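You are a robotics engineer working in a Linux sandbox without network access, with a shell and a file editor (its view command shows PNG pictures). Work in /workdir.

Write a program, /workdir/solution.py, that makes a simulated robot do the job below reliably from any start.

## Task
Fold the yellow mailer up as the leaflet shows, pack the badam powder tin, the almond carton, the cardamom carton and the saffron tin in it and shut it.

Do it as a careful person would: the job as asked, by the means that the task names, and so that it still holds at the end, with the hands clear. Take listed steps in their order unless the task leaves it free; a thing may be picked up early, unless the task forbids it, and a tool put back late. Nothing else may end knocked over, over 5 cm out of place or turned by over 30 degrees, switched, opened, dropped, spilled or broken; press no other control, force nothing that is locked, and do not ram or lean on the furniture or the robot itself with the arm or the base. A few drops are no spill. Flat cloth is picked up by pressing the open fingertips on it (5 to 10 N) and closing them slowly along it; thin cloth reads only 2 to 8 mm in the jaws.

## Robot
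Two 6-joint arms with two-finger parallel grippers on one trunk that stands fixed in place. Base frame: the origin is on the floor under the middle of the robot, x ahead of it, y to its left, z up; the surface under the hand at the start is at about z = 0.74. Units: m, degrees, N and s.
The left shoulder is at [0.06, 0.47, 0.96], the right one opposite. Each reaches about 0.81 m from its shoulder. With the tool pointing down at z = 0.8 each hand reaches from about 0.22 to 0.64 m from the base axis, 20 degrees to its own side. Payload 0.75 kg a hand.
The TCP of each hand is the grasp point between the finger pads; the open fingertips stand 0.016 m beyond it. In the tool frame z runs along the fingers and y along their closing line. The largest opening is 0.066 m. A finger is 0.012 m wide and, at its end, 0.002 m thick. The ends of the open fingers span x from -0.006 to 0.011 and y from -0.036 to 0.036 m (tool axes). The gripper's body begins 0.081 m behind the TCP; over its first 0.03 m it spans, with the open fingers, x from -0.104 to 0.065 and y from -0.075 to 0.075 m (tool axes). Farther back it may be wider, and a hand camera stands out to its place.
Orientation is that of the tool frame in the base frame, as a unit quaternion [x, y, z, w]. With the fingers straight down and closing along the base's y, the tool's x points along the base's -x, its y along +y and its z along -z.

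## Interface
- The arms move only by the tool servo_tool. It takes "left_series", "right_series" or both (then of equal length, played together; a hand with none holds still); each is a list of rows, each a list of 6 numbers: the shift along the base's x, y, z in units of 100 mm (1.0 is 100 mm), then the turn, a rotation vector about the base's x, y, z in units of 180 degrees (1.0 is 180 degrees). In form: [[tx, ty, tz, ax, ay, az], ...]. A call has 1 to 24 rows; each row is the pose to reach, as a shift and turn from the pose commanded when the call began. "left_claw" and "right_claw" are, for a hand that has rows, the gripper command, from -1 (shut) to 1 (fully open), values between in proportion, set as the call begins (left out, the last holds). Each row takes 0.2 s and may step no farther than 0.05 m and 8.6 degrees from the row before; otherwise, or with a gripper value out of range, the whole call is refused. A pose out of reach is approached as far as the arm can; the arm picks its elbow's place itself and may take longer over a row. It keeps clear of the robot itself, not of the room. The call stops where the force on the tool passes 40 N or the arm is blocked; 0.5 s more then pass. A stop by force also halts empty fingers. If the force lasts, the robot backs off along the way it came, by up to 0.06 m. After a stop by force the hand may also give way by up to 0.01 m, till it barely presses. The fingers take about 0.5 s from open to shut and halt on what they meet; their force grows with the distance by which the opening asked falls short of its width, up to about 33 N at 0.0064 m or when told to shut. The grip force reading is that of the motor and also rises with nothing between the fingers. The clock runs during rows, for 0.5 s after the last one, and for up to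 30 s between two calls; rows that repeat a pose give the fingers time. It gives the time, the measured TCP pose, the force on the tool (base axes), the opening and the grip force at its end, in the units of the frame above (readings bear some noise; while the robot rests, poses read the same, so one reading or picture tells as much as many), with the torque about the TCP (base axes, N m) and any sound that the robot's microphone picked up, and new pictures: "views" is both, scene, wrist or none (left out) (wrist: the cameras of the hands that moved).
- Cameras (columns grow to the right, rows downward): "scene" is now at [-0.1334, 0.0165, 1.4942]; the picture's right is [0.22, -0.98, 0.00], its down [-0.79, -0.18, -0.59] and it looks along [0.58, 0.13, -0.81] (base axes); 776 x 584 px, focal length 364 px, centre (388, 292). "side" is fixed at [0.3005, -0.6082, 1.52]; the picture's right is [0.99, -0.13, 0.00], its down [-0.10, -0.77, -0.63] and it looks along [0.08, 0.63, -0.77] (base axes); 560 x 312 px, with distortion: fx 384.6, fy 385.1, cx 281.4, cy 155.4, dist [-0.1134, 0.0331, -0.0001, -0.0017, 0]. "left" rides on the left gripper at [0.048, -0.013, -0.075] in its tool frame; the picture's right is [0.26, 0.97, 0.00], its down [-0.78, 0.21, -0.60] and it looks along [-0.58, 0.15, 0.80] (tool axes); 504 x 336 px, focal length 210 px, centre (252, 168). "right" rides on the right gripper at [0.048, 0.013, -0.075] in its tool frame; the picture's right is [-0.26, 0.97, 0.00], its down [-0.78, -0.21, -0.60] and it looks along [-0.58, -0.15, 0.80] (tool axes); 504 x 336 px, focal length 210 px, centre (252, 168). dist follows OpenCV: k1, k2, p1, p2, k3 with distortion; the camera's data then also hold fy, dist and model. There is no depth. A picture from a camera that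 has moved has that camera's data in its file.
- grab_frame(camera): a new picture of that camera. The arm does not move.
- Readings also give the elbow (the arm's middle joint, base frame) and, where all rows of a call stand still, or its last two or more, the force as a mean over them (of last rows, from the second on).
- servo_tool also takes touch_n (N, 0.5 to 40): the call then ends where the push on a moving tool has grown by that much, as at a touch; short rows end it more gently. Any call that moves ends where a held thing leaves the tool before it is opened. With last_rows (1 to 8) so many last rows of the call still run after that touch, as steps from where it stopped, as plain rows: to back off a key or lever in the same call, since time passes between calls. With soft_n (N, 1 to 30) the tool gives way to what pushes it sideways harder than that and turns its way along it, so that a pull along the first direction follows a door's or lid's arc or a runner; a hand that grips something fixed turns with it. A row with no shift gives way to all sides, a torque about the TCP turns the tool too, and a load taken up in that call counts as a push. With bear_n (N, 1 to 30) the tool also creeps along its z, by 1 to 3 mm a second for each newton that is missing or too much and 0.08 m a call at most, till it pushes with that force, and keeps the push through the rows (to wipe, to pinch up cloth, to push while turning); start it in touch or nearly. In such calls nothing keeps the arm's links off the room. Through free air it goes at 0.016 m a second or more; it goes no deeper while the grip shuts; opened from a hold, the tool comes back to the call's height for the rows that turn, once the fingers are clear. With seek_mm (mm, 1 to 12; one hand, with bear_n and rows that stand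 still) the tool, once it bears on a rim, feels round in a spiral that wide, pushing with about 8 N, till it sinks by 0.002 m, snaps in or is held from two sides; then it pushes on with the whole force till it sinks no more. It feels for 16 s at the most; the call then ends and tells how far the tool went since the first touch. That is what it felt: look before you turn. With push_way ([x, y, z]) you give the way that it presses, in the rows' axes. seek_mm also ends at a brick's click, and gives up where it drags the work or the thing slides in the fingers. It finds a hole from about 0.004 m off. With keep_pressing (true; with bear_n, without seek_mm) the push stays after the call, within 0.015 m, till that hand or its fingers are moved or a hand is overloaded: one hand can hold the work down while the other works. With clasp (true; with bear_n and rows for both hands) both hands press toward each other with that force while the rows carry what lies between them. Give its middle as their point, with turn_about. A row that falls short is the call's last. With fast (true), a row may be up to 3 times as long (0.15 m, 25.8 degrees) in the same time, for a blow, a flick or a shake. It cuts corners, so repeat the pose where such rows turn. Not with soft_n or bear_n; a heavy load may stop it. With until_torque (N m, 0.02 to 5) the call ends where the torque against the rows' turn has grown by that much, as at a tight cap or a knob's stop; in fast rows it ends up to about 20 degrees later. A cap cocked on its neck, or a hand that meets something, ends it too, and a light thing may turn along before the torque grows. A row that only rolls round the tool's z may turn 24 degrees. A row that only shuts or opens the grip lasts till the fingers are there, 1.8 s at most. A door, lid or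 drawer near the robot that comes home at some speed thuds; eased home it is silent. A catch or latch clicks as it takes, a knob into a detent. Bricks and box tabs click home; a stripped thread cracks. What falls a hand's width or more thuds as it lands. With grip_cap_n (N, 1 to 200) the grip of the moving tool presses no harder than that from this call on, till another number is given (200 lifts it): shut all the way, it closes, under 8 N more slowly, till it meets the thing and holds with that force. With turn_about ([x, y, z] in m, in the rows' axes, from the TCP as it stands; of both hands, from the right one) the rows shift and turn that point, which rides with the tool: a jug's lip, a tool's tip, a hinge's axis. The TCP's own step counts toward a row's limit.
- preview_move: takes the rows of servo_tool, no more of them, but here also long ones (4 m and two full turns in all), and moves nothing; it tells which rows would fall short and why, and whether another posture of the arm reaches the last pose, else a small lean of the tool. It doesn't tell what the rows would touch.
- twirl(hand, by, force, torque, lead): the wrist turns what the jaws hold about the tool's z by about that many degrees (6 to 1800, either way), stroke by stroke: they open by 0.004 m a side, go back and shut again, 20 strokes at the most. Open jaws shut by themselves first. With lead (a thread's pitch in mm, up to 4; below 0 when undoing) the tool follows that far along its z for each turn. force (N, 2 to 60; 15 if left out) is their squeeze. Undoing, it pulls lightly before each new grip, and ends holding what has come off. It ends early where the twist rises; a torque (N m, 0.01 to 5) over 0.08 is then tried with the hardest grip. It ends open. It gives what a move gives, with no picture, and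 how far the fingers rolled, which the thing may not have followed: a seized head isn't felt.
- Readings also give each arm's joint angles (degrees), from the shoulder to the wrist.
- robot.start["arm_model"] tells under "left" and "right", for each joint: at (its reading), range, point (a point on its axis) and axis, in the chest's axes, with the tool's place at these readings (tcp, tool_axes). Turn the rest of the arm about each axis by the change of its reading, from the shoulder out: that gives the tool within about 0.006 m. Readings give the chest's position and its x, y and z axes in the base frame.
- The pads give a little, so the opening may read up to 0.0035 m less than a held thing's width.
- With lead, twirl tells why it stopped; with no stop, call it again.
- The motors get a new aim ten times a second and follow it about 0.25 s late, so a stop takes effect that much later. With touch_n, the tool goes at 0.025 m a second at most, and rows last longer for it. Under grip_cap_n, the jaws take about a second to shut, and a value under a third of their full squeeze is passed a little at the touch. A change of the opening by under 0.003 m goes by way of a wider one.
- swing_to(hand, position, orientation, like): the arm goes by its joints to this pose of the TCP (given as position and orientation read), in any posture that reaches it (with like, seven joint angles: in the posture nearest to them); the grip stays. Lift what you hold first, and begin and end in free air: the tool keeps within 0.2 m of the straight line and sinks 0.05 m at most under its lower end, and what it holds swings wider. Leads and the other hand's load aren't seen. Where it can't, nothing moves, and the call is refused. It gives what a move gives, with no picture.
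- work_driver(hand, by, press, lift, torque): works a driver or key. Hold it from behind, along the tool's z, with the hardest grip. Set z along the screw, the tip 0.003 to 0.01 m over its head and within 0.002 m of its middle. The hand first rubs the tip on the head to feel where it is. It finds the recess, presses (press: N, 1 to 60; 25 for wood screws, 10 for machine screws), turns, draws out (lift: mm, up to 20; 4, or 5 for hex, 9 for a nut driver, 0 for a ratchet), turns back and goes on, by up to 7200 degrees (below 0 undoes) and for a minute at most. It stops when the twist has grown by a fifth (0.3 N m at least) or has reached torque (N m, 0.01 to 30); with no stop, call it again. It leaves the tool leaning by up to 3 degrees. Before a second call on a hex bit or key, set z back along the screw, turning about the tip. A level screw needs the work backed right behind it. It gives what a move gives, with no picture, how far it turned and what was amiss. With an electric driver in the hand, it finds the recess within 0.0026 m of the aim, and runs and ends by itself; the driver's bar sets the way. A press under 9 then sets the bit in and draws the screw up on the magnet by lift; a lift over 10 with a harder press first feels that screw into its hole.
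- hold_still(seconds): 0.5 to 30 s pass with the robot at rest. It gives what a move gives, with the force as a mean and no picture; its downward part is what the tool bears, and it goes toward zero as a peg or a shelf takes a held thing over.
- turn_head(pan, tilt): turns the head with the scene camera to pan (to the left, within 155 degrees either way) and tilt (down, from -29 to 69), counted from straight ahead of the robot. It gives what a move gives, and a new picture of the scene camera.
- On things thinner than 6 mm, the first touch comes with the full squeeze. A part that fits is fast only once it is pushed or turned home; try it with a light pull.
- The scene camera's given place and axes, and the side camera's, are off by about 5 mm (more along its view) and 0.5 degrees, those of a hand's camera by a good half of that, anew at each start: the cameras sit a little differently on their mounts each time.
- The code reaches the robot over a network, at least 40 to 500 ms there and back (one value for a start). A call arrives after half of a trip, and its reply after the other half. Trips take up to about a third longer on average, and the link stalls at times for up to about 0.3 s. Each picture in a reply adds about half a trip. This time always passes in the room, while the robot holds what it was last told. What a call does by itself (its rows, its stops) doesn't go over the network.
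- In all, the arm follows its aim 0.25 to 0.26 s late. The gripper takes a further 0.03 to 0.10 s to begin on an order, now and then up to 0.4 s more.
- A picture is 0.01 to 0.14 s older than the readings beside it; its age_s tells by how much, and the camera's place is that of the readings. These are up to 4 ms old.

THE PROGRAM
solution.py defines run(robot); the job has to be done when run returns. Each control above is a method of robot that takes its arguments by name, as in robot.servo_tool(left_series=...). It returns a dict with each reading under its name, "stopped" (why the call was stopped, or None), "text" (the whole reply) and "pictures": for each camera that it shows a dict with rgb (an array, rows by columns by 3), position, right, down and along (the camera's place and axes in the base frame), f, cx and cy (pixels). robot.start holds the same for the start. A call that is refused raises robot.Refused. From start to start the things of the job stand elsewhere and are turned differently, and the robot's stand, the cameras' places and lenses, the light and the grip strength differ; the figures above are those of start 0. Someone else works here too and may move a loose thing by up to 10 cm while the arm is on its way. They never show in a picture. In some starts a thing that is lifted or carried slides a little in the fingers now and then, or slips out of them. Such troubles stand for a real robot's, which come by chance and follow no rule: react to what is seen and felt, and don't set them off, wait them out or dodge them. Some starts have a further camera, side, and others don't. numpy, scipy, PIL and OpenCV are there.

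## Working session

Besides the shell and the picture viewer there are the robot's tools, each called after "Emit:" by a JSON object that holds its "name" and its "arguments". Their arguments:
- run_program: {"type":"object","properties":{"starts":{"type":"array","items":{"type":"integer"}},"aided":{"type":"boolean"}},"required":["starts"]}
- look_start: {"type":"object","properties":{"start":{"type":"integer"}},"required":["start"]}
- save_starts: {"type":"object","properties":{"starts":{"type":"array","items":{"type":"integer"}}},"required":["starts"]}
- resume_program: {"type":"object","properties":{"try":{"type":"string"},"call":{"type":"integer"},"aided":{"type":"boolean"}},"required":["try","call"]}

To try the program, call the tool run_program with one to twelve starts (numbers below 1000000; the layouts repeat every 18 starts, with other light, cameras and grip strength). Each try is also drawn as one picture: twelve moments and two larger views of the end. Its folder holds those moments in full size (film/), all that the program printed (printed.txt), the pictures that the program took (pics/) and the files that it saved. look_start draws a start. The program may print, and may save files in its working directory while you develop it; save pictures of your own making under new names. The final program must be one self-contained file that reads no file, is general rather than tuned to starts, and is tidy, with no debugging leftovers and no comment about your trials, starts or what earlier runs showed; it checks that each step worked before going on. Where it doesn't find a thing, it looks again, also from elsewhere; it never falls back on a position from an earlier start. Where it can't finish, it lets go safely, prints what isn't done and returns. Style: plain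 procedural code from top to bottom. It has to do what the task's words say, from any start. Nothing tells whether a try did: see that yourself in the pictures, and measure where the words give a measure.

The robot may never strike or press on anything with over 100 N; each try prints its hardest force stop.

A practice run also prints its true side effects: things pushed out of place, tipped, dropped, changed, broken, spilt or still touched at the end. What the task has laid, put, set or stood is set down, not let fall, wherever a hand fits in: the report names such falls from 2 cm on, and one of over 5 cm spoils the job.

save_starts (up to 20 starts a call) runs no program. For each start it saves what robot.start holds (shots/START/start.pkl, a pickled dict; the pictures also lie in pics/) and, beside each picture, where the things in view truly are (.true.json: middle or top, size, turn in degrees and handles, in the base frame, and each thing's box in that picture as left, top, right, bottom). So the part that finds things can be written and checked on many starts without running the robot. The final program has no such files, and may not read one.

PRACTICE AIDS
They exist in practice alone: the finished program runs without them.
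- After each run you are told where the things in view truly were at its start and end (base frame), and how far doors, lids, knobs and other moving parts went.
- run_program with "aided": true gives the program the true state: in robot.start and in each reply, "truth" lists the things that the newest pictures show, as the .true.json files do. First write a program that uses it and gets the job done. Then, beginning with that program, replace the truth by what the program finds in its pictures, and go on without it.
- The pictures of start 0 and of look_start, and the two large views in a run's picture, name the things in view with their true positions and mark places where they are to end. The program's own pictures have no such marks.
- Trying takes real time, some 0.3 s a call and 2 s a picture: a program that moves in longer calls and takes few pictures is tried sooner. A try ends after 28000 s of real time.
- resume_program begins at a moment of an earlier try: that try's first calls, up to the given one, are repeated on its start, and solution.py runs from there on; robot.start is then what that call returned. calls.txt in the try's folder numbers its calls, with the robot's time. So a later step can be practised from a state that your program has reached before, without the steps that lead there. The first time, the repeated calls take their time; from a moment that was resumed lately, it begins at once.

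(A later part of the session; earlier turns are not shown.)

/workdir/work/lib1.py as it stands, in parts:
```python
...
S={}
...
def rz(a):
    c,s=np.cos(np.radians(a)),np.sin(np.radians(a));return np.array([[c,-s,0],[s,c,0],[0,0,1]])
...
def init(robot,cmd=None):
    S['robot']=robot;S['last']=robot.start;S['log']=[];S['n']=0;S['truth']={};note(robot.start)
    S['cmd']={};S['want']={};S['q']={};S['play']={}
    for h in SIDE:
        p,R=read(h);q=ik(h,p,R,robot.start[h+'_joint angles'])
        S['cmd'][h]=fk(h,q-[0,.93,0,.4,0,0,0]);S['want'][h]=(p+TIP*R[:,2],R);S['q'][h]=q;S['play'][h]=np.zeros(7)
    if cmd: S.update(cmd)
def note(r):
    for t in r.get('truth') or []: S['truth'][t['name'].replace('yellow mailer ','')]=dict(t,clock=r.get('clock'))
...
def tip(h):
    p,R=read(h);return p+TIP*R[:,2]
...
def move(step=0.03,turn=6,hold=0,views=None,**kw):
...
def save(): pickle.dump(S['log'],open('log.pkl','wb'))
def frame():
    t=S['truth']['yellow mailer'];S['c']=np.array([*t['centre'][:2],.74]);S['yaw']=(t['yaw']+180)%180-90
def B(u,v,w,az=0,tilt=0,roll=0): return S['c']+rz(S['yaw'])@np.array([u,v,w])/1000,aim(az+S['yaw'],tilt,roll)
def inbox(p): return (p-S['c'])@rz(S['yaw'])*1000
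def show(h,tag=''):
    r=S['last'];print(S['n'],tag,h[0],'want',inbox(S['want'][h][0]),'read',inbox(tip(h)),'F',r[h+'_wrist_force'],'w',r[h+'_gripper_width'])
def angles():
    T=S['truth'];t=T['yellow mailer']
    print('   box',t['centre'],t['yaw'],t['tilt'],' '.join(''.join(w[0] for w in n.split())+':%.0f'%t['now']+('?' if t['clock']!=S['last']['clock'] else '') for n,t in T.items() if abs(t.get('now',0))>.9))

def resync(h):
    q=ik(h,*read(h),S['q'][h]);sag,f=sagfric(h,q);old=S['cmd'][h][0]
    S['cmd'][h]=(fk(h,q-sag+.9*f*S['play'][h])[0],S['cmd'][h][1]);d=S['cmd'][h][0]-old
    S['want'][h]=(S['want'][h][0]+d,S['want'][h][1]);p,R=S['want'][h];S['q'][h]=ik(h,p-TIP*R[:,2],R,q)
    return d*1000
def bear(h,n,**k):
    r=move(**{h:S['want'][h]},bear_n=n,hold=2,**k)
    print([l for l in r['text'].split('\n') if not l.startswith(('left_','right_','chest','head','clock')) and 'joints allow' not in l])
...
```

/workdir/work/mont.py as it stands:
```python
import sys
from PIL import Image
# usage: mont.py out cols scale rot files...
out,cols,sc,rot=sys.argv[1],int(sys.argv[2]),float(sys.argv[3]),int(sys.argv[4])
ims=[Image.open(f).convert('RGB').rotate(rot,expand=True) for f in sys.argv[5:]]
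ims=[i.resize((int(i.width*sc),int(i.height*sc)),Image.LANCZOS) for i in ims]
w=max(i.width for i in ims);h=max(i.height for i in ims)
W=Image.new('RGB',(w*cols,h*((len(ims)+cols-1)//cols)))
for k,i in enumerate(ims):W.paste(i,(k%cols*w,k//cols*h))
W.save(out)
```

Emit:
{"name": "run_program", "arguments": {"starts": [1], "aided": true}}

```text
start 1: the program ran to its end; ended at 22 s after 16 calls; force stops 1, the hardest at 40 N; side effects: none; picture: runs/008_start1/film.png
truly, at the start (base frame, m): yellow mailer middle [0.33, -0.029, 0.741], turned -90.0 degrees; badam powder tin middle [0.447, 0.238, 0.753], turned -17.0 degrees; yellow mailer inside top [0.334, -0.029, 0.743], turned -90.0 degrees; almond carton middle [0.295, 0.334, 0.75], turned -36.0 degrees; cardamom carton middle [0.445, -0.321, 0.749], turned 63.0 degrees; saffron tin middle [0.508, -0.227, 0.748], turned -90.0 degrees; yellow mailer left inner wall middle [0.331, 0.18, 0.741], turned to 0.0 degrees (shut 90.0, open 0.0); yellow mailer left wall top middle [0.331, 0.146, 0.741], turned to 0.0 degrees (shut 90.0, open 0.0); yellow mailer left outer wall middle [0.331, 0.111, 0.741], turned to 0.0 degrees (shut 90.0, open 0.0); yellow mailer left back ear middle [0.428, 0.105, 0.741], turned to 0.0 degrees (shut 90.0, open 0.0); yellow mailer right outer wall middle [0.33, -0.169, 0.741], turned to 0.0 degrees (shut 90.0, open 0.0); yellow mailer right wall top middle [0.33, -0.204, 0.741], turned to 0.0 degrees (shut 90.0, open 0.0); yellow mailer left front ear middle [0.234, 0.106, 0.741], turned to -0.0 degrees (shut 90.0, open 0.0); yellow mailer right front ear middle [0.233, -0.164, 0.741], turned to -0.0 degrees (shut 90.0, open 0.0); yellow mailer left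 lid wing middle [0.527, 0.091, 0.741], turned to 0.0 degrees (shut 90.0, open 0.0); yellow mailer right inner wall middle [0.33, -0.238, 0.741], turned to 0.0 degrees (shut 90.0, open 0.0)
truly, at the end (base frame, m): yellow mailer middle [0.338, -0.002, 0.741], turned -91.0 degrees; badam powder tin middle [0.447, 0.238, 0.753], turned -17.0 degrees; yellow mailer inside top [0.342, -0.003, 0.743], turned -91.0 degrees; almond carton middle [0.295, 0.334, 0.75], turned -36.0 degrees; cardamom carton middle [0.445, -0.321, 0.749], turned 63.0 degrees; saffron tin middle [0.508, -0.227, 0.748], turned -90.0 degrees; yellow mailer right inner wall middle [0.334, -0.212, 0.743], turned to 0.9 degrees (shut 90.0, open 0.0); yellow mailer right wall top middle [0.335, -0.177, 0.742], turned to 1.0 degrees (shut 90.0, open 0.0); yellow mailer right outer wall middle [0.335, -0.142, 0.742], turned to 0.4 degrees (shut 90.0, open 0.0); yellow mailer front wall middle [0.24, -0.001, 0.742], turned to 0.1 degrees (shut 90.0, open 0.0); yellow mailer back wall middle [0.436, -0.004, 0.742], turned to 0.0 degrees (shut 90.0, open 0.0); yellow mailer right front ear middle [0.239, -0.136, 0.742], turned to 0.1 degrees (shut 90.0, open 0.0); yellow mailer left outer wall middle [0.34, 0.138, 0.742], turned to 0.0 degrees (shut 90.0, open 0.0); yellow mailer right back ear middle [0.432, -0.139, 0.742], turned to 0.0 degrees (shut 90.0, open 0.0); yellow mailer left front ear middle [0.243, 0.134, 0.742], turned to 0.0 degrees (shut 90.0, open 0.0); yellow mailer left back ear middle [0.436, 0.131, 0.742], turned to 0.0 degrees (shut 90.0, open 0.0)
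truly, parts that move: yellow mailer left inner wall turns from 90 (shut) to 0 (open) degrees: 0 at the start, 0 to 0 on the way, -0 at the end; yellow mailer left wall top turns from 90 (shut) to 0 (open) degrees: 0 at the start, 0 to 0 on the way, -0 at the end; yellow mailer left outer wall turns from 90 (shut) to 0 (open) degrees: 0 at the start, 0 to 0 on the way, 0 at the end; yellow mailer left back ear turns from 90 (shut) to 0 (open) degrees: 0 at the start, 0 to 0 on the way, 0 at the end; yellow mailer right outer wall turns from 90 (shut) to 0 (open) degrees: 0 at the start, 0 to 0.5 on the way, 0.4 at the end; yellow mailer right wall top turns from 90 (shut) to 0 (open) degrees: 0 at the start, 0 to 1 on the way, 1 at the end; yellow mailer left front ear turns from 90 (shut) to 0 (open) degrees: -0 at the start, -0 to -0 on the way, 0 at the end; yellow mailer right front ear turns from 90 (shut) to 0 (open) degrees: -0 at the start, -0 to 0.1 on the way, 0.1 at the end
1  l want [ 0. 30. 10.] read [-0.2 30.6 12.3] F [1.2, -2.3, 3.7] w 0.0002
1  r want [   0. -275.   50.] read [  -1.3 -274.7   51.3] F [-8.1, 0.4, 6.2] w 0.0659
[]
2  l want [ 0. 30. 10.] read [ 0.7 29.3  2.6] F [-8.0, 13.7, 14.6] w 0.0002
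3  r want [   0. -275.   40.] read [   0.4 -274.9   39.3] F [-7.7, -0.9, 6.1] w 0.0659
4  r want [   0. -275.   38.] read [  -0.1 -274.6   38. ] F [-5.5, -0.8, 5.8] w 0.0659
5  r want [   0. -275.   36.] read [  -0.4 -274.7   35.7] F [-7.0, 0.2, 7.1] w 0.0659
6  r want [   0. -275.   34.] read [  -0.4 -275.    35.2] F [-10.1, -1.9, 13.5] w 0.0653
7  r want [   0. -275.   32.] read [  -0.2 -275.5   34.8] F [-12.6, -4.3, 20.9] w 0.0643
8 STOPPED stopped in row 6 (right hand): the force on the tool passed its limit at 40 N (the readings are
8  r want [   5.4 -267.5   35.2] read [   5.4 -267.5   35.2] F [-0.8, 3.3, 0.0] w 0.0658
   box [0.333, -0.033, 0.741] -90.0 0 
9  r want [   0. -225.   33.] read [   2.  -226.3   36.8] F [-7.3, -2.8, 6.2] w 0.0659
   box [0.333, -0.033, 0.741] -90.0 0 
10  r want [   0. -220.   33.] read [   1.2 -221.1   36.8] F [-7.9, -3.1, 5.6] w 0.0659
   box [0.333, -0.033, 0.741] -90.0 0 
11  r want [   0. -215.   33.] read [   2.2 -218.7   36. ] F [-6.7, -7.7, 7.7] w 0.0659
   box [0.333, -0.032, 0.741] -90.0 0 
12  r want [   0. -210.   33.] read [   3.2 -213.2   35.6] F [-6.8, -9.2, 9.3] w 0.0659
   box [0.334, -0.027, 0.741] -90.0 0 
13  r want [   0. -200.   33.] read [   2.6 -202.8   35.5] F [-7.6, -5.8, 6.4] w 0.0659
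   box [0.335, -0.016, 0.741] -91.0 0 
14  r want [   0. -190.   33.] read [   1.5 -191.9   36. ] F [-7.2, -4.7, 6.5] w 0.0659
   box [0.337, -0.006, 0.741] -91.0 0 
14  l want [ 0. 30. 10.] read [ 2.5 28.   2.9] F [1.0, -2.2, -0.3] w 0.0002
15  r want [   0. -180.   62.] read [   2.  -180.7   66.8] F [9.1, 2.4, -10.0] w 0.0659
   box [0.338, -0.003, 0.741] -91.0 0 rwt:1
resync [ 4.2 -5.9  0.6]
```

```bash
cd /workdir; D=$(ls -d runs/* | tail -1); python3 work/mont.py work/a.png 3 1 180 $(ls $D/pics/*right.png | sed -n '3,7p;9p')
```

```text
(no output)
```

View /workdir/work/a.png

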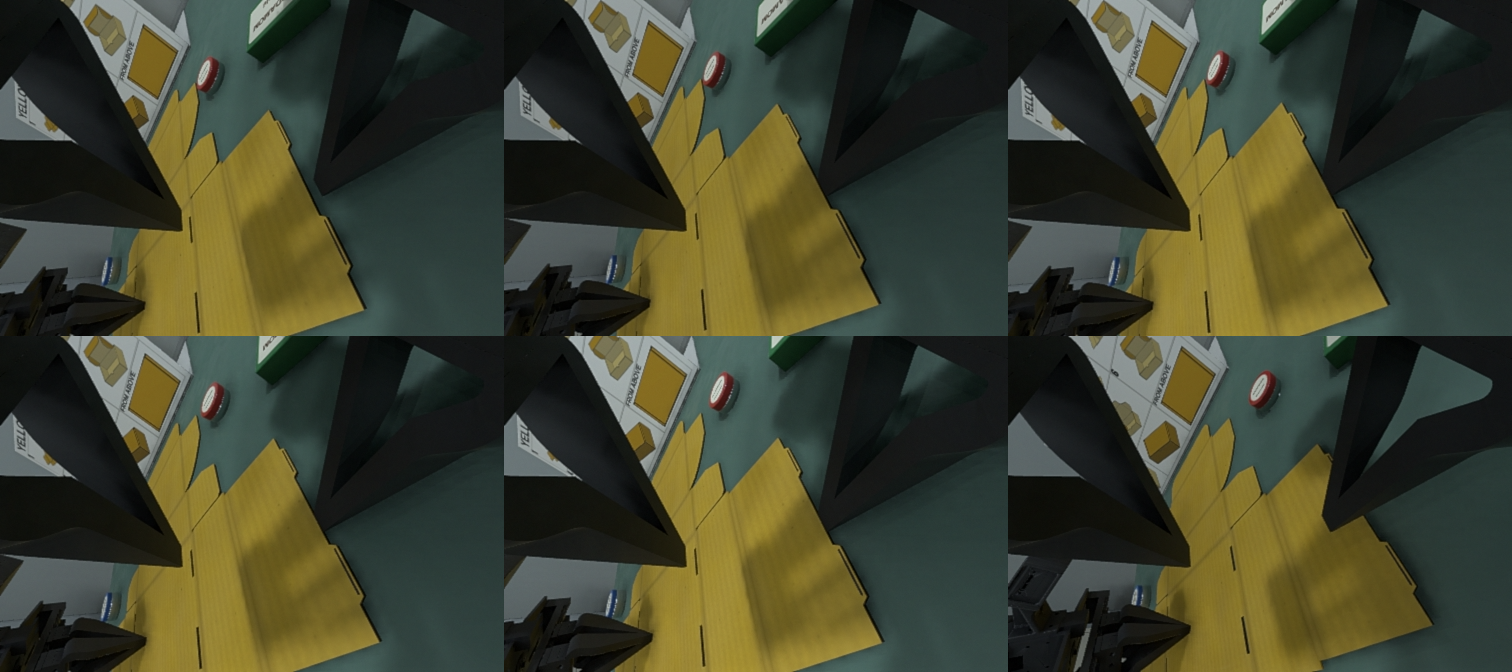

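```bash
cd /workdir
cat work/lib1.py > solution.py; cat >> solution.py <<'E'
def rel(h,*D,**k):
    p,R=S['want'][h];return move(**{h:[(p+rz(S['yaw'])@np.array(d)/1000,R) for d in D]},**k)
def run(robot):
    init(robot);frame()
    A=(90,15,90)
    move(left=[B(0,-20,100,-60,10),B(0,-20,10,-60,10)],right=[B(0,-250,100,*A),B(0,-250,12,*A)],left_claw=-1,right_claw=-1)
    bear('left',12,keep_pressing=True,push_way=[0,0,-1]);show('left')
    bear('right',2,push_way=[0,0,-1]);show('right')
    for i in range(4):
        rel('right',(0,4,0),step=.002,bear_n=1,push_way=[0,0,-1],views='wrist');show('right');angles()
    for d in [(0,1,4),(0,2,6),(0,3,10),(0,6,15),(0,12,15),(0,15,10),(0,15,10)]:
        rel('right',d,step=.003,views='wrist');show('right');angles()
    show('left')
    rel('right',(0,-50,0),views='both');show('right');angles()
    for i in range(3):
        S['last']=robot.hold_still(seconds=3);note(S['last']);angles()
    save()
E
```

```text
(no output)
```

Emit:
{"name": "run_program", "arguments": {"starts": [1], "aided": true}}

```text
start 1: the program ran to its end; ended at 34 s after 18 calls; force stops 0; side effects: gift box is still touched; picture: runs/009_start1/film.png
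truly, at the start (base frame, m): yellow mailer middle [0.33, -0.029, 0.741], turned -90.0 degrees; badam powder tin middle [0.447, 0.238, 0.753], turned -17.0 degrees; yellow mailer inside top [0.334, -0.029, 0.743], turned -90.0 degrees; almond carton middle [0.295, 0.334, 0.75], turned -36.0 degrees; cardamom carton middle [0.445, -0.321, 0.749], turned 63.0 degrees; saffron tin middle [0.508, -0.227, 0.748], turned -90.0 degrees; yellow mailer left inner wall middle [0.331, 0.18, 0.741], turned to 0.0 degrees (shut 90.0, open 0.0); yellow mailer left wall top middle [0.331, 0.146, 0.741], turned to 0.0 degrees (shut 90.0, open 0.0); yellow mailer left outer wall middle [0.331, 0.111, 0.741], turned to 0.0 degrees (shut 90.0, open 0.0); yellow mailer left back ear middle [0.428, 0.105, 0.741], turned to 0.0 degrees (shut 90.0, open 0.0); yellow mailer right outer wall middle [0.33, -0.169, 0.741], turned to 0.0 degrees (shut 90.0, open 0.0); yellow mailer right wall top middle [0.33, -0.204, 0.741], turned to 0.0 degrees (shut 90.0, open 0.0); yellow mailer left front ear middle [0.234, 0.106, 0.741], turned to -0.0 degrees (shut 90.0, open 0.0); yellow mailer right front ear middle [0.233, -0.164, 0.741], turned to -0.0 degrees (shut 90.0, open 0.0); yellow mailer left lid wing middle [0.527, 0.091, 0.741], turned to 0.0 degrees (shut 90.0, open 0.0); yellow mailer right inner wall middle [0.33, -0.238, 0.741], turned to 0.0 degrees (shut 90.0, open 0.0)
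truly, at the end (base frame, m): yellow mailer middle [0.332, -0.033, 0.741], turned -90.0 degrees; badam powder tin middle [0.447, 0.238, 0.753], turned -17.0 degrees; yellow mailer inside top [0.336, -0.033, 0.743], turned -90.0 degrees; almond carton middle [0.295, 0.334, 0.75], turned -36.0 degrees; cardamom carton middle [0.445, -0.321, 0.749], turned 63.0 degrees; saffron tin middle [0.508, -0.227, 0.748], turned -90.0 degrees; yellow mailer right inner wall middle [0.332, -0.242, 0.742], turned to -0.0 degrees (shut 90.0, open 0.0); yellow mailer back wall middle [0.431, -0.033, 0.741], turned to 0.0 degrees (shut 90.0, open 0.0); yellow mailer front wall middle [0.235, -0.033, 0.742], turned to 0.0 degrees (shut 90.0, open 0.0); yellow mailer right wall top middle [0.332, -0.208, 0.742], turned to -0.0 degrees (shut 90.0, open 0.0); yellow mailer right outer wall middle [0.332, -0.173, 0.741], turned to 0.0 degrees (shut 90.0, open 0.0); yellow mailer left outer wall middle [0.333, 0.107, 0.741], turned to 0.0 degrees (shut 90.0, open 0.0); yellow mailer right front ear middle [0.235, -0.168, 0.742], turned to 0.0 degrees (shut 90.0, open 0.0); yellow mailer right back ear middle [0.429, -0.168, 0.742], turned to 0.0 degrees (shut 90.0, open 0.0); yellow mailer left back ear middle [0.429, 0.102, 0.741], turned to 0.0 degrees (shut 90.0, open 0.0); yellow mailer left front ear middle [0.236, 0.102, 0.742], turned to 0.0 degrees (shut 90.0, open 0.0)
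truly, parts that move: yellow mailer left inner wall turns from 90 (shut) to 0 (open) degrees: 0 at the start, 0 to 0 on the way, 0 at the end; yellow mailer left wall top turns from 90 (shut) to 0 (open) degrees: 0 at the start, 0 to 0 on the way, 0 at the end; yellow mailer left outer wall turns from 90 (shut) to 0 (open) degrees: 0 at the start, 0 to 0 on the way, 0 at the end; yellow mailer left back ear turns from 90 (shut) to 0 (open) degrees: 0 at the start, 0 to 0 on the way, 0 at the end; yellow mailer right outer wall turns from 90 (shut) to 0 (open) degrees: 0 at the start, 0 to 0 on the way, 0 at the end; yellow mailer right wall top turns from 90 (shut) to 0 (open) degrees: 0 at the start, 0 to 0 on the way, -0 at the end; yellow mailer left front ear turns from 90 (shut) to 0 (open) degrees: -0 at the start, -0 to -0 on the way, 0 at the end; yellow mailer right front ear turns from 90 (shut) to 0 (open) degrees: -0 at the start, -0 to -0 on the way, 0 at the end
[]
2  l want [  0. -20.  10.] read [  0.4 -20.8   2.5] F [-0.2, 1.3, 11.3] w 0.0002
[]
3  r want [   0. -250.   12.] read [  -2.  -249.8    9.9] F [1.9, 0.4, 6.0] w 0.0
4  r want [   0. -246.   12.] read [  -1.9 -245.7    8.2] F [-8.0, -5.7, 5.8] w 0.0
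   box [0.332, -0.032, 0.741] -90.0 0 
5  r want [   0. -242.   12.] read [  -1.3 -241.8    7.3] F [-7.1, -6.6, 5.2] w 0.0
   box [0.332, -0.032, 0.741] -90.0 0 
6  r want [   0. -238.   12.] read [  -1.7 -238.3    5.9] F [-7.1, -5.9, 5.5] w 0.0
   box [0.332, -0.032, 0.741] -90.0 0 
7  r want [   0. -234.   12.] read [  -1.3 -233.7    4.6] F [-6.1, -5.2, 5.5] w 0.0
   box [0.332, -0.032, 0.741] -90.0 0 
8  r want [   0. -233.   16.] read [  -0.3 -231.7    8.5] F [-1.7, -0.5, -7.7] w 0.0
   box [0.332, -0.032, 0.741] -90.0 0 
9  r want [   0. -231.   22.] read [  -0.2 -230.6   14.8] F [-3.5, -2.1, -8.0] w 0.0
   box [0.332, -0.032, 0.741] -90.0 0 
10  r want [   0. -228.   32.] read [  -0.9 -227.6   24.6] F [-2.8, -1.5, -8.5] w 0.0
   box [0.332, -0.033, 0.741] -90.0 0 
11  r want [   0. -222.   47.] read [  -0.7 -220.5   40. ] F [-1.0, -2.2, -9.0] w 0.0
   box [0.332, -0.033, 0.741] -90.0 0 
12  r want [   0. -210.   62.] read [  -0.4 -209.    54.6] F [-1.6, -1.2, -8.7] w 0.0
   box [0.332, -0.033, 0.741] -90.0 0 
13  r want [   0. -195.   72.] read [  -0.6 -194.1   64.3] F [-2.0, -2.1, -8.0] w 0.0
   box [0.332, -0.033, 0.741] -90.0 0 
14  r want [   0. -180.   82.] read [  -0.5 -178.9   75.1] F [-2.5, -2.8, -8.2] w 0.0
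   box [0.332, -0.033, 0.741] -90.0 0 
14  l want [  0. -20.  10.] read [  1.1 -23.1   2.3] F [-2.7, 7.7, 15.5] w 0.0002
15  r want [   0. -230.   82.] read [  -2.4 -227.6   75.2] F [10.0, 6.7, -4.6] w 0.0
   box [0.332, -0.033, 0.741] -90.0 0 
   box [0.332, -0.033, 0.741] -90.0 0 
   box [0.332, -0.033, 0.741] -90.0 0 
   box [0.332, -0.033, 0.741] -90.0 0
```

```bash
cd /workdir; cat >> work/lib1.py <<'E'
def rel(h,*D,**k):
    p,R=S['want'][h];return move(**{h:[(p+rz(S['yaw'])@np.array(d)/1000,R) for d in D]},**k)
def wait(t):
    S['last']=S['robot'].hold_still(seconds=t);note(S['last']);S['n']+=1
E
cat work/lib1.py > solution.py; cat >> solution.py <<'E'
def run(robot):
    init(robot);frame()
    A=(90,15,90)
    move(left=[B(0,-20,100,-60,10),B(0,-20,10,-60,10)],right=[B(0,-252,100,*A),B(0,-252,18,*A)],left_claw=-1,right_claw=-1,views='both')
    bear('left',12,keep_pressing=True,push_way=[0,0,-1]);show('left')
    rel('right',(0,0,-25),step=.002,touch_n=4);show('right')
    for i in range(4):
        rel('right',(0,4,0),step=.001,bear_n=3,push_way=[0,0,-1]);show('right');angles()
    for d in [(0,1,4),(0,2,6),(0,3,10),(0,6,15),(0,12,15),(0,15,10),(0,15,10)]:
        rel('right',d,step=.003);show('right');angles()
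    show('left')
    rel('right',(0,-50,0),views='both');show('right');angles()
    for i in range(2):
        wait(3);angles()
    save()
E
```

```text
(no output)
```

Emit:
{"name": "run_program", "arguments": {"starts": [1], "aided": true}}

```text
start 1: the program ran to its end; ended at 33 s after 17 calls; force stops 0; side effects: gift box is still touched; picture: runs/010_start1/film.png
truly, at the start (base frame, m): yellow mailer middle [0.33, -0.029, 0.741], turned -90.0 degrees; badam powder tin middle [0.447, 0.238, 0.753], turned -17.0 degrees; yellow mailer inside top [0.334, -0.029, 0.743], turned -90.0 degrees; almond carton middle [0.295, 0.334, 0.75], turned -36.0 degrees; cardamom carton middle [0.445, -0.321, 0.749], turned 63.0 degrees; saffron tin middle [0.508, -0.227, 0.748], turned -90.0 degrees; yellow mailer left inner wall middle [0.331, 0.18, 0.741], turned to 0.0 degrees (shut 90.0, open 0.0); yellow mailer left wall top middle [0.331, 0.146, 0.741], turned to 0.0 degrees (shut 90.0, open 0.0); yellow mailer left outer wall middle [0.331, 0.111, 0.741], turned to 0.0 degrees (shut 90.0, open 0.0); yellow mailer left back ear middle [0.428, 0.105, 0.741], turned to 0.0 degrees (shut 90.0, open 0.0); yellow mailer right outer wall middle [0.33, -0.169, 0.741], turned to 0.0 degrees (shut 90.0, open 0.0); yellow mailer right wall top middle [0.33, -0.204, 0.741], turned to 0.0 degrees (shut 90.0, open 0.0); yellow mailer left front ear middle [0.234, 0.106, 0.741], turned to -0.0 degrees (shut 90.0, open 0.0); yellow mailer right front ear middle [0.233, -0.164, 0.741], turned to -0.0 degrees (shut 90.0, open 0.0); yellow mailer left lid wing middle [0.527, 0.091, 0.741], turned to 0.0 degrees (shut 90.0, open 0.0); yellow mailer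 right inner wall middle [0.33, -0.238, 0.741], turned to 0.0 degrees (shut 90.0, open 0.0)
truly, at the end (base frame, m): yellow mailer middle [0.332, -0.031, 0.741], turned -90.0 degrees; badam powder tin middle [0.447, 0.238, 0.753], turned -17.0 degrees; yellow mailer inside top [0.336, -0.031, 0.743], turned -90.0 degrees; almond carton middle [0.295, 0.334, 0.75], turned -36.0 degrees; cardamom carton middle [0.445, -0.321, 0.749], turned 63.0 degrees; saffron tin middle [0.508, -0.227, 0.748], turned -90.0 degrees; yellow mailer right inner wall middle [0.332, -0.241, 0.742], turned to -0.4 degrees (shut 90.0, open 0.0); yellow mailer back wall middle [0.431, -0.031, 0.741], turned to 0.0 degrees (shut 90.0, open 0.0); yellow mailer front wall middle [0.235, -0.032, 0.742], turned to 0.0 degrees (shut 90.0, open 0.0); yellow mailer right wall top middle [0.332, -0.206, 0.742], turned to -0.2 degrees (shut 90.0, open 0.0); yellow mailer right outer wall middle [0.332, -0.171, 0.742], turned to 0.6 degrees (shut 90.0, open 0.0); yellow mailer left outer wall middle [0.332, 0.109, 0.741], turned to 0.0 degrees (shut 90.0, open 0.0); yellow mailer right back ear middle [0.429, -0.166, 0.741], turned to 0.0 degrees (shut 90.0, open 0.0); yellow mailer right front ear middle [0.236, -0.166, 0.742], turned to 0.0 degrees (shut 90.0, open 0.0); yellow mailer left back ear middle [0.429, 0.103, 0.742], turned to 0.0 degrees (shut 90.0, open 0.0); yellow mailer left front ear middle [0.235, 0.103, 0.742], turned to 0.0 degrees (shut 90.0, open 0.0)
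truly, parts that move: yellow mailer left inner wall turns from 90 (shut) to 0 (open) degrees: 0 at the start, 0 to 0 on the way, 0 at the end; yellow mailer left wall top turns from 90 (shut) to 0 (open) degrees: 0 at the start, 0 to 0 on the way, 0 at the end; yellow mailer left outer wall turns from 90 (shut) to 0 (open) degrees: 0 at the start, 0 to 0 on the way, 0 at the end; yellow mailer left back ear turns from 90 (shut) to 0 (open) degrees: 0 at the start, 0 to 0 on the way, 0 at the end; yellow mailer right outer wall turns from 90 (shut) to 0 (open) degrees: 0 at the start, 0 to 1.1 on the way, 0.6 at the end; yellow mailer right wall top turns from 90 (shut) to 0 (open) degrees: 0 at the start, -0.2 to 7.6 on the way, -0.2 at the end; yellow mailer left front ear turns from 90 (shut) to 0 (open) degrees: -0 at the start, -0 to -0 on the way, 0 at the end; yellow mailer right front ear turns from 90 (shut) to 0 (open) degrees: -0 at the start, -0 to -0 on the way, 0 at the end
[]
2  l want [  0. -20.  10.] read [  0.5 -20.7   2.5] F [-0.1, 2.6, 10.2] w 0.0002
3 STOPPED stopped in row 10 (right hand): the force on the tool changed by as much as was asked; the comm
3  r want [  -1.4 -252.     0.8] read [  -1.4 -252.     0.8] F [2.4, 2.2, 0.2] w 0.0
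4  r want [  -1.4 -248.     0.8] read [   1.3 -248.4    1. ] F [-12.4, -10.7, 16.0] w 0.0
   box [0.331, -0.031, 0.741] -90.0 0 
5  r want [  -1.4 -244.     0.8] read [   1.5 -244.     1.6] F [-6.8, -5.7, 5.7] w 0.0
   box [0.332, -0.032, 0.741] -90.0 0 
6  r want [  -1.4 -240.     0.8] read [   1.6 -243.6    0.6] F [-9.9, -11.7, 3.9] w 0.0
   box [0.332, -0.032, 0.741] -90.0 0 
7  r want [  -1.4 -236.     0.8] read [   2.4 -243.4    0.5] F [-10.7, -18.3, 7.5] w 0.0
   box [0.332, -0.031, 0.741] -90.0 0 
8  r want [  -1.4 -235.     4.8] read [   2.3 -243.4    2.8] F [-4.0, -14.8, -10.0] w 0.0
   box [0.332, -0.031, 0.741] -90.0 0 row:1
9  r want [  -1.4 -233.    10.8] read [   2.4 -243.1    9.3] F [-4.0, -16.7, -8.2] w 0.0
   box [0.332, -0.031, 0.741] -90.0 0 rwt:4 riw:4
10  r want [  -1.4 -230.    20.8] read [   2.5 -241.7   18.2] F [-4.5, -20.7, -5.6] w 0.0
   box [0.332, -0.031, 0.741] -90.0 0 rwt:8 riw:9
11  r want [  -1.4 -224.    35.8] read [   3.7 -223.    38.9] F [-2.6, -2.4, -8.6] w 0.0
   box [0.332, -0.031, 0.741] -90.0 0 
12  r want [  -1.4 -212.    50.8] read [   2.8 -210.4   52.5] F [-2.8, -2.4, -8.8] w 0.0
   box [0.332, -0.031, 0.741] -90.0 0 
13  r want [  -1.4 -197.    60.8] read [   2.  -195.3   63.1] F [-1.3, -2.7, -8.4] w 0.0
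   box [0.332, -0.031, 0.741] -90.0 0 
14  r want [  -1.4 -182.    70.8] read [   1.6 -181.6   73.1] F [-3.2, -2.0, -8.7] w 0.0
   box [0.332, -0.031, 0.741] -90.0 0 
14  l want [  0. -20.  10.] read [  1.8 -21.5   2.5] F [-2.3, 5.5, 14.8] w 0.0002
15  r want [  -1.4 -232.    70.8] read [   2.8 -229.2   72.6] F [10.2, 5.2, -3.8] w 0.0
   box [0.332, -0.031, 0.741] -90.0 0 
   box [0.332, -0.031, 0.741] -90.0 0 
   box [0.332, -0.031, 0.741] -90.0 0
```

```bash
cd /workdir
cat work/lib1.py > solution.py; cat >> solution.py <<'E'
def run(robot):
    init(robot);frame()
    move(left=[B(0,20,100,-60,30),B(0,20,10,-60,30)],right=B(0,-252,100,90,15,90),left_claw=-1,right_claw=-1,views='both')
    bear('left',12,keep_pressing=True,push_way=[0,0,-1]);frame()
    for tilt,end in((15,40),(30,60),(30,90),(15,120)):
        A=(90,tilt,90)
        move(right=[B(0,-247,70,*A),B(0,-247,12,*A)])
        rel('right',(0,0,-25),step=.002,touch_n=3);z=inbox(tip('right'))[2]
        move(right=B(0,-235,z,*A),step=.002,bear_n=3,push_way=[0,0,-1]);show('right');angles()
        v=inbox(tip('right'))[1]
        move(right=[B(0,v+64-59*np.cos(a),z+59*np.sin(a),*A) for a in np.radians(np.arange(10,end+1,10))]);show('right');angles()
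        wait(1);angles()
        rel('right',(0,-30,20));angles();wait(3);angles();print(resync('right'))
    save()
E
```

```text
(no output)
```

Emit:
{"name": "run_program", "arguments": {"starts": [1], "aided": true}}

```text
start 1: the program ran to its end; ended at 57 s after 30 calls; force stops 0; side effects: gift box is still touched; picture: runs/011_start1/film.png
truly, at the start (base frame, m): yellow mailer middle [0.33, -0.029, 0.741], turned -90.0 degrees; badam powder tin middle [0.447, 0.238, 0.753], turned -17.0 degrees; yellow mailer inside top [0.334, -0.029, 0.743], turned -90.0 degrees; almond carton middle [0.295, 0.334, 0.75], turned -36.0 degrees; cardamom carton middle [0.445, -0.321, 0.749], turned 63.0 degrees; saffron tin middle [0.508, -0.227, 0.748], turned -90.0 degrees; yellow mailer left inner wall middle [0.331, 0.18, 0.741], turned to 0.0 degrees (shut 90.0, open 0.0); yellow mailer left wall top middle [0.331, 0.146, 0.741], turned to 0.0 degrees (shut 90.0, open 0.0); yellow mailer left outer wall middle [0.331, 0.111, 0.741], turned to 0.0 degrees (shut 90.0, open 0.0); yellow mailer left back ear middle [0.428, 0.105, 0.741], turned to 0.0 degrees (shut 90.0, open 0.0); yellow mailer right outer wall middle [0.33, -0.169, 0.741], turned to 0.0 degrees (shut 90.0, open 0.0); yellow mailer right wall top middle [0.33, -0.204, 0.741], turned to 0.0 degrees (shut 90.0, open 0.0); yellow mailer left front ear middle [0.234, 0.106, 0.741], turned to -0.0 degrees (shut 90.0, open 0.0); yellow mailer right front ear middle [0.233, -0.164, 0.741], turned to -0.0 degrees (shut 90.0, open 0.0); yellow mailer left lid wing middle [0.527, 0.091, 0.741], turned to 0.0 degrees (shut 90.0, open 0.0); yellow mailer right inner wall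 middle [0.33, -0.238, 0.741], turned to 0.0 degrees (shut 90.0, open 0.0)
truly, at the end (base frame, m): yellow mailer middle [0.337, -0.035, 0.741], turned -89.0 degrees; badam powder tin middle [0.447, 0.238, 0.753], turned -17.0 degrees; yellow mailer inside top [0.341, -0.035, 0.743], turned -89.0 degrees; almond carton middle [0.295, 0.334, 0.75], turned -36.0 degrees; cardamom carton middle [0.445, -0.321, 0.749], turned 63.0 degrees; saffron tin middle [0.508, -0.227, 0.748], turned -90.0 degrees; yellow mailer right inner wall middle [0.338, -0.225, 0.774], turned to 59.7 degrees (shut 90.0, open 0.0); yellow mailer right wall top middle [0.338, -0.209, 0.745], turned to 3.7 degrees (shut 90.0, open 0.0); yellow mailer right outer wall middle [0.338, -0.175, 0.743], turned to 3.1 degrees (shut 90.0, open 0.0); yellow mailer back wall middle [0.435, -0.034, 0.741], turned to 0.0 degrees (shut 90.0, open 0.0); yellow mailer left outer wall middle [0.335, 0.105, 0.742], turned to 0.5 degrees (shut 90.0, open 0.0); yellow mailer front wall middle [0.239, -0.036, 0.742], turned to 0.1 degrees (shut 90.0, open 0.0); yellow mailer right front ear middle [0.241, -0.17, 0.742], turned to 0.0 degrees (shut 90.0, open 0.0); yellow mailer left back ear middle [0.432, 0.101, 0.742], turned to 0.0 degrees (shut 90.0, open 0.0); yellow mailer left wall top middle [0.335, 0.14, 0.742], turned to -0.0 degrees (shut 90.0, open 0.0); yellow mailer right back ear middle [0.435, -0.169, 0.742], turned to 0.0 degrees (shut 90.0, open 0.0)
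truly, parts that move: yellow mailer left inner wall turns from 90 (shut) to 0 (open) degrees: 0 at the start, 0 to 0 on the way, -0 at the end; yellow mailer left wall top turns from 90 (shut) to 0 (open) degrees: 0 at the start, 0 to 0 on the way, -0 at the end; yellow mailer left outer wall turns from 90 (shut) to 0 (open) degrees: 0 at the start, 0 to 0.5 on the way, 0.5 at the end; yellow mailer left back ear turns from 90 (shut) to 0 (open) degrees: 0 at the start, 0 to 0 on the way, 0 at the end; yellow mailer right outer wall turns from 90 (shut) to 0 (open) degrees: 0 at the start, 0 to 13.1 on the way, 3.1 at the end; yellow mailer right wall top turns from 90 (shut) to 0 (open) degrees: 0 at the start, -0.1 to 15.6 on the way, 3.7 at the end; yellow mailer left front ear turns from 90 (shut) to 0 (open) degrees: -0 at the start, -0 to -0 on the way, 0 at the end; yellow mailer right front ear turns from 90 (shut) to 0 (open) degrees: -0 at the start, -0 to -0 on the way, 0 at the end
[]
4 STOPPED stopped in row 4 (right hand): the force on the tool changed by as much as was asked; the comma
5  r want [   0.  -235.     4.6] read [   3.7 -234.6    3.4] F [-7.4, -8.6, 11.7] w 0.0
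   box [0.334, -0.035, 0.741] -90.0 0 
6  r want [   0.  -215.7   42.5] read [   2.7 -214.7   39.7] F [-2.6, -2.5, -8.3] w 0.0
   box [0.334, -0.035, 0.741] -90.0 0 
   box [0.334, -0.035, 0.741] -90.0 0 
   box [0.334, -0.036, 0.741] -90.0 0 
   box [0.335, -0.036, 0.741] -90.0 0 
[ 2.7  2.1 -2.5]
11 STOPPED stopped in row 5 (right hand): the force on the tool changed by as much as was asked; the comma
12  r want [   0.  -235.     4.3] read [   9.4 -237.4    4.4] F [-8.7, -12.2, 13.2] w 0.0
   box [0.335, -0.036, 0.741] -90.0 0 
13  r want [   0.  -202.9   55.4] read [   5.2 -201.6   54.5] F [-3.1, -1.3, -8.3] w 0.0
   box [0.335, -0.036, 0.741] -90.0 0 rwt:1 riw:1
   box [0.335, -0.036, 0.741] -90.0 0 rwt:1 riw:1
   box [0.335, -0.036, 0.741] -90.0 0 rwt:1 riw:1
   box [0.335, -0.036, 0.741] -90.0 0 rwt:1 riw:1
[ 4.4  1.6 -0.4]
18 STOPPED stopped in row 3 (right hand): the force on the tool changed by as much as was asked; the comma
19  r want [   0.  -235.     6.4] read [   2.2 -237.2    4. ] F [-12.0, -9.3, 9.0] w 0.0
   box [0.335, -0.036, 0.741] -90.0 0 rwt:1 riw:1
20  r want [   0.  -173.2   65.4] read [   4.1 -175.4   64.3] F [-8.6, -7.1, 4.0] w 0.0
   box [0.336, -0.034, 0.741] -89.0 0 row:9 rwt:16 riw:68
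   box [0.336, -0.034, 0.741] -89.0 0 row:9 rwt:16 riw:69
   box [0.336, -0.034, 0.741] -89.0 0 rwt:3 riw:34
   box [0.336, -0.034, 0.741] -89.0 0 rwt:3 riw:34
[1.5 0.6 0.2]
25 STOPPED stopped in row 4 (right hand): the force on the tool changed by as much as was asked; the comma
26  r want [   0. -235.    6.] read [   0.2 -235.3    2.7] F [-7.5, -9.8, 10.1] w 0.0
   box [0.336, -0.035, 0.741] -89.0 0 rwt:2 riw:35
27  r want [   0.  -141.8   57.1] read [   0.  -141.7   53.8] F [-6.7, -9.8, 3.4] w 0.0
   box [0.337, -0.035, 0.741] -89.0 0 row:13 rwt:14 riw:112
   box [0.337, -0.035, 0.741] -89.0 0 row:12 rwt:14 riw:113
   box [0.337, -0.035, 0.741] -89.0 0 row:3 rwt:4 riw:60
   box [0.337, -0.035, 0.741] -89.0 0 row:3 rwt:4 riw:60
[-0.3  1.2 -2.3]
```

```bash
cd /workdir; cat work/lib1.py > solution.py; cat >> solution.py <<'E'
def ang(n='right front ear'): return S['truth'][n]['now']
def run(robot):
    init(robot);frame()
    move(left=[B(-20,50,100,-60,30),B(-20,50,10,-60,30)],right=B(-60,-252,100,90,15,90),left_claw=-1,right_claw=-1,views='both')
    bear('left',12,keep_pressing=True,push_way=[0,0,-1]);frame()
    A=(90,20,-90);U=-85
    for k in range(3):
        frame()
        move(right=[B(U,-175,70,*A),B(U,-175,12,*A)],views='wrist')
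        rel('right',(0,0,-25),step=.002,touch_n=6);z=inbox(tip('right'))[2]
        move(right=B(U,-161,z,*A),step=.002,bear_n=4,push_way=[0,0,-1]);show('right');angles()
        v=inbox(tip('right'))[1]
        move(right=[B(U,v+61-55*np.cos(a),z+55*np.sin(a),*A) for a in np.radians(np.arange(10,61,10))]);show('right');angles()
        rel('right',(0,-30,20));angles();print(resync('right'))
        if ang()>15:break
    def P(a,r,off): 
        a=np.radians(a);return B(U,-104.8-r*np.cos(a)-off*np.sin(a),1.5+z+r*np.sin(a)-off*np.cos(a),*A)
    for end,w in((90,0),(90,0),(90,10),(120,0),(150,0),(165,0),(178,0),(178,5)):
        frame();a0=ang()
        move(right=[P(a0+20,85,0),P(a0-12,80,0),P(a0-12,57,2)]+[P(a,57-7*min(1,a/90),4) for a in np.linspace(a0,end,10)]);a=ang()
        if w: wait(w)
        b=ang();angles();rel('right',(0,0,70 if end>130 else 35));c=ang();wait(3);print('end',end,a,b,'->',c,ang())
    for end in (60,30,10):
        frame();a0=ang()
        move(right=[P(a0+20,85,0),P(a0+20,50,0)]+[P(a,50,-4) for a in np.linspace(a0,end,6)]);a=ang()
        rel('right',(0,0,70));c=ang();wait(3);print('back',end,a,'->',c,ang())
    save()
E
```

```text
(no output)
```

Emit:
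{"name": "run_program", "arguments": {"starts": [1], "aided": true}}

```text
start 1: the program ran to its end; ended at 109 s after 53 calls; force stops 0; side effects: gift box is still touched; picture: runs/012_start1/film.png
truly, at the start (base frame, m): yellow mailer middle [0.33, -0.029, 0.741], turned -90.0 degrees; badam powder tin middle [0.447, 0.238, 0.753], turned -17.0 degrees; yellow mailer inside top [0.334, -0.029, 0.743], turned -90.0 degrees; almond carton middle [0.295, 0.334, 0.75], turned -36.0 degrees; cardamom carton middle [0.445, -0.321, 0.749], turned 63.0 degrees; saffron tin middle [0.508, -0.227, 0.748], turned -90.0 degrees; yellow mailer left inner wall middle [0.331, 0.18, 0.741], turned to 0.0 degrees (shut 90.0, open 0.0); yellow mailer left wall top middle [0.331, 0.146, 0.741], turned to 0.0 degrees (shut 90.0, open 0.0); yellow mailer left outer wall middle [0.331, 0.111, 0.741], turned to 0.0 degrees (shut 90.0, open 0.0); yellow mailer left back ear middle [0.428, 0.105, 0.741], turned to 0.0 degrees (shut 90.0, open 0.0); yellow mailer right outer wall middle [0.33, -0.169, 0.741], turned to 0.0 degrees (shut 90.0, open 0.0); yellow mailer right wall top middle [0.33, -0.204, 0.741], turned to 0.0 degrees (shut 90.0, open 0.0); yellow mailer left front ear middle [0.234, 0.106, 0.741], turned to -0.0 degrees (shut 90.0, open 0.0); yellow mailer right front ear middle [0.233, -0.164, 0.741], turned to -0.0 degrees (shut 90.0, open 0.0); yellow mailer left lid wing middle [0.527, 0.091, 0.741], turned to 0.0 degrees (shut 90.0, open 0.0); yellow mailer right inner wall middle [0.33, -0.238, 0.741], turned to 0.0 degrees (shut 90.0, open 0.0)
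truly, at the end (base frame, m): yellow mailer middle [0.335, -0.036, 0.741], turned -90.0 degrees; badam powder tin middle [0.447, 0.238, 0.753], turned -17.0 degrees; yellow mailer inside top [0.339, -0.036, 0.743], turned -90.0 degrees; almond carton middle [0.295, 0.334, 0.75], turned -36.0 degrees; cardamom carton middle [0.445, -0.321, 0.749], turned 63.0 degrees; saffron tin middle [0.508, -0.227, 0.748], turned -90.0 degrees; yellow mailer left outer wall middle [0.335, 0.104, 0.742], turned to 0.0 degrees (shut 90.0, open 0.0); yellow mailer left front ear middle [0.238, 0.099, 0.742], turned to 0.0 degrees (shut 90.0, open 0.0); yellow mailer front wall middle [0.237, -0.036, 0.742], turned to 0.1 degrees (shut 90.0, open 0.0); yellow mailer left wall top middle [0.335, 0.139, 0.742], turned to -0.0 degrees (shut 90.0, open 0.0); yellow mailer left back ear middle [0.431, 0.099, 0.742], turned to 0.0 degrees (shut 90.0, open 0.0); yellow mailer back wall middle [0.433, -0.036, 0.741], turned to 0.0 degrees (shut 90.0, open 0.0); yellow mailer left inner wall middle [0.335, 0.173, 0.742], turned to -0.0 degrees (shut 90.0, open 0.0); yellow mailer right outer wall middle [0.335, -0.176, 0.742], turned to 0.0 degrees (shut 90.0, open 0.0); yellow mailer right front ear middle [0.238, -0.171, 0.742], turned to -0.0 degrees (shut 90.0, open 0.0); yellow mailer left lid wing middle [0.531, 0.085, 0.741], turned to 0.0 degrees (shut 90.0, open 0.0)
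truly, parts that move: yellow mailer left inner wall turns from 90 (shut) to 0 (open) degrees: 0 at the start, 0 to 0 on the way, -0 at the end; yellow mailer left wall top turns from 90 (shut) to 0 (open) degrees: 0 at the start, 0 to 0 on the way, -0 at the end; yellow mailer left outer wall turns from 90 (shut) to 0 (open) degrees: 0 at the start, 0 to 0 on the way, 0 at the end; yellow mailer left back ear turns from 90 (shut) to 0 (open) degrees: 0 at the start, 0 to 0 on the way, 0 at the end; yellow mailer right outer wall turns from 90 (shut) to 0 (open) degrees: 0 at the start, 0 to 0.1 on the way, 0 at the end; yellow mailer right wall top turns from 90 (shut) to 0 (open) degrees: 0 at the start, 0 to 0 on the way, -0 at the end; yellow mailer left front ear turns from 90 (shut) to 0 (open) degrees: -0 at the start, -0 to -0 on the way, 0 at the end; yellow mailer right front ear turns from 90 (shut) to 0 (open) degrees: -0 at the start, -0 to -0 on the way, -0 at the end
der); short by 0.024 m and 1.0 degrees)
   box [0.334, -0.035, 0.741] -90.0 0 
end 90 -0.0 -0.0 -> -0.0 -0.0
22 right hand out of reach, approached as far as the arm can row 2 (row 2: joint 6 at its end (1 is at the shoulder); short by 0.016 m and 0.0 degrees)
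   box [0.334, -0.035, 0.741] -90.0 0 
end 90 -0.0 -0.0 -> -0.0 -0.0
25 right hand out of reach, approached as far as the arm can row 2 (row 2: joint 6 at its end (1 is at the shoulder); short by 0.019 m and 0.0 degrees)
   box [0.334, -0.035, 0.741] -90.0 0 
end 90 -0.0 -0.0 -> -0.0 -0.0
29 right hand out of reach, approached as far as the arm can row 2 (row 2: joint 6 at its end (1 is at the shoulder); short by 0.02 m and 0.0 degrees)
   box [0.334, -0.035, 0.741] -90.0 0 
end 120 -0.0 -0.0 -> -0.0 -0.0
32 right hand out of reach, approached as far as the arm can row 2 (row 2: joint 6 at its end (1 is at the shoulder); short by 0.031 m and 0.0 degrees)
   box [0.334, -0.035, 0.741] -90.0 0 
end 150 -0.0 -0.0 -> -0.0 -0.0
35 right hand out of reach, approached as far as the arm can row 2 (row 2: joint 6 at its end (1 is at the shoulder); short by 0.03 m and 0.0 degrees)
   box [0.334, -0.035, 0.741] -90.0 0 
end 165 -0.0 -0.0 -> -0.0 -0.0
38 right hand out of reach, approached as far as the arm can row 1 (row 1: joint 6 at its end (1 is at the shoulder); short by 0.011 m and 0.0 degrees)
   box [0.334, -0.036, 0.741] -90.0 0 
end 178 -0.0 -0.0 -> -0.0 -0.0
41 right hand out of reach, approached as far as the arm can row 1 (row 1: joint 6 at its end (1 is at the shoulder); short by 0.018 m and 0.0 degrees)
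   box [0.335, -0.036, 0.741] -90.0 0 
end 178 -0.0 -0.0 -> -0.0 -0.0
45 right hand out of reach, approached as far as the arm can row 1 (row 1: joint 6 at its end (1 is at the shoulder); short by 0.014 m and 0.0 degrees)
back 60 -0.0 -> -0.0 -0.0
48 right hand out of reach, approached as far as the arm can row 1 (row 1: joint 6 at its end (1 is at the shoulder); short by 0.009 m and 0.0 degrees)
49 right hand out of reach, approached as far as the arm can row 3 (row 3: joint 5 at its end (1 is at the shoulder); short by 0.006 m and 0.0 degrees)
back 30 -0.0 -> -0.0 -0.0
51 right hand out of reach, approached as far as the arm can row 1 (row 1: joint 6 at its end (1 is at the shoulder); short by 0.011 m and 0.0 degrees)
52 right hand out of reach, approached as far as the arm can row 1 (row 1: joint 5, 6 at its end (1 is at the shoulder); short by 0.008 m and 0.0 degrees)
back 10 -0.0 -> -0.0 -0.0
```

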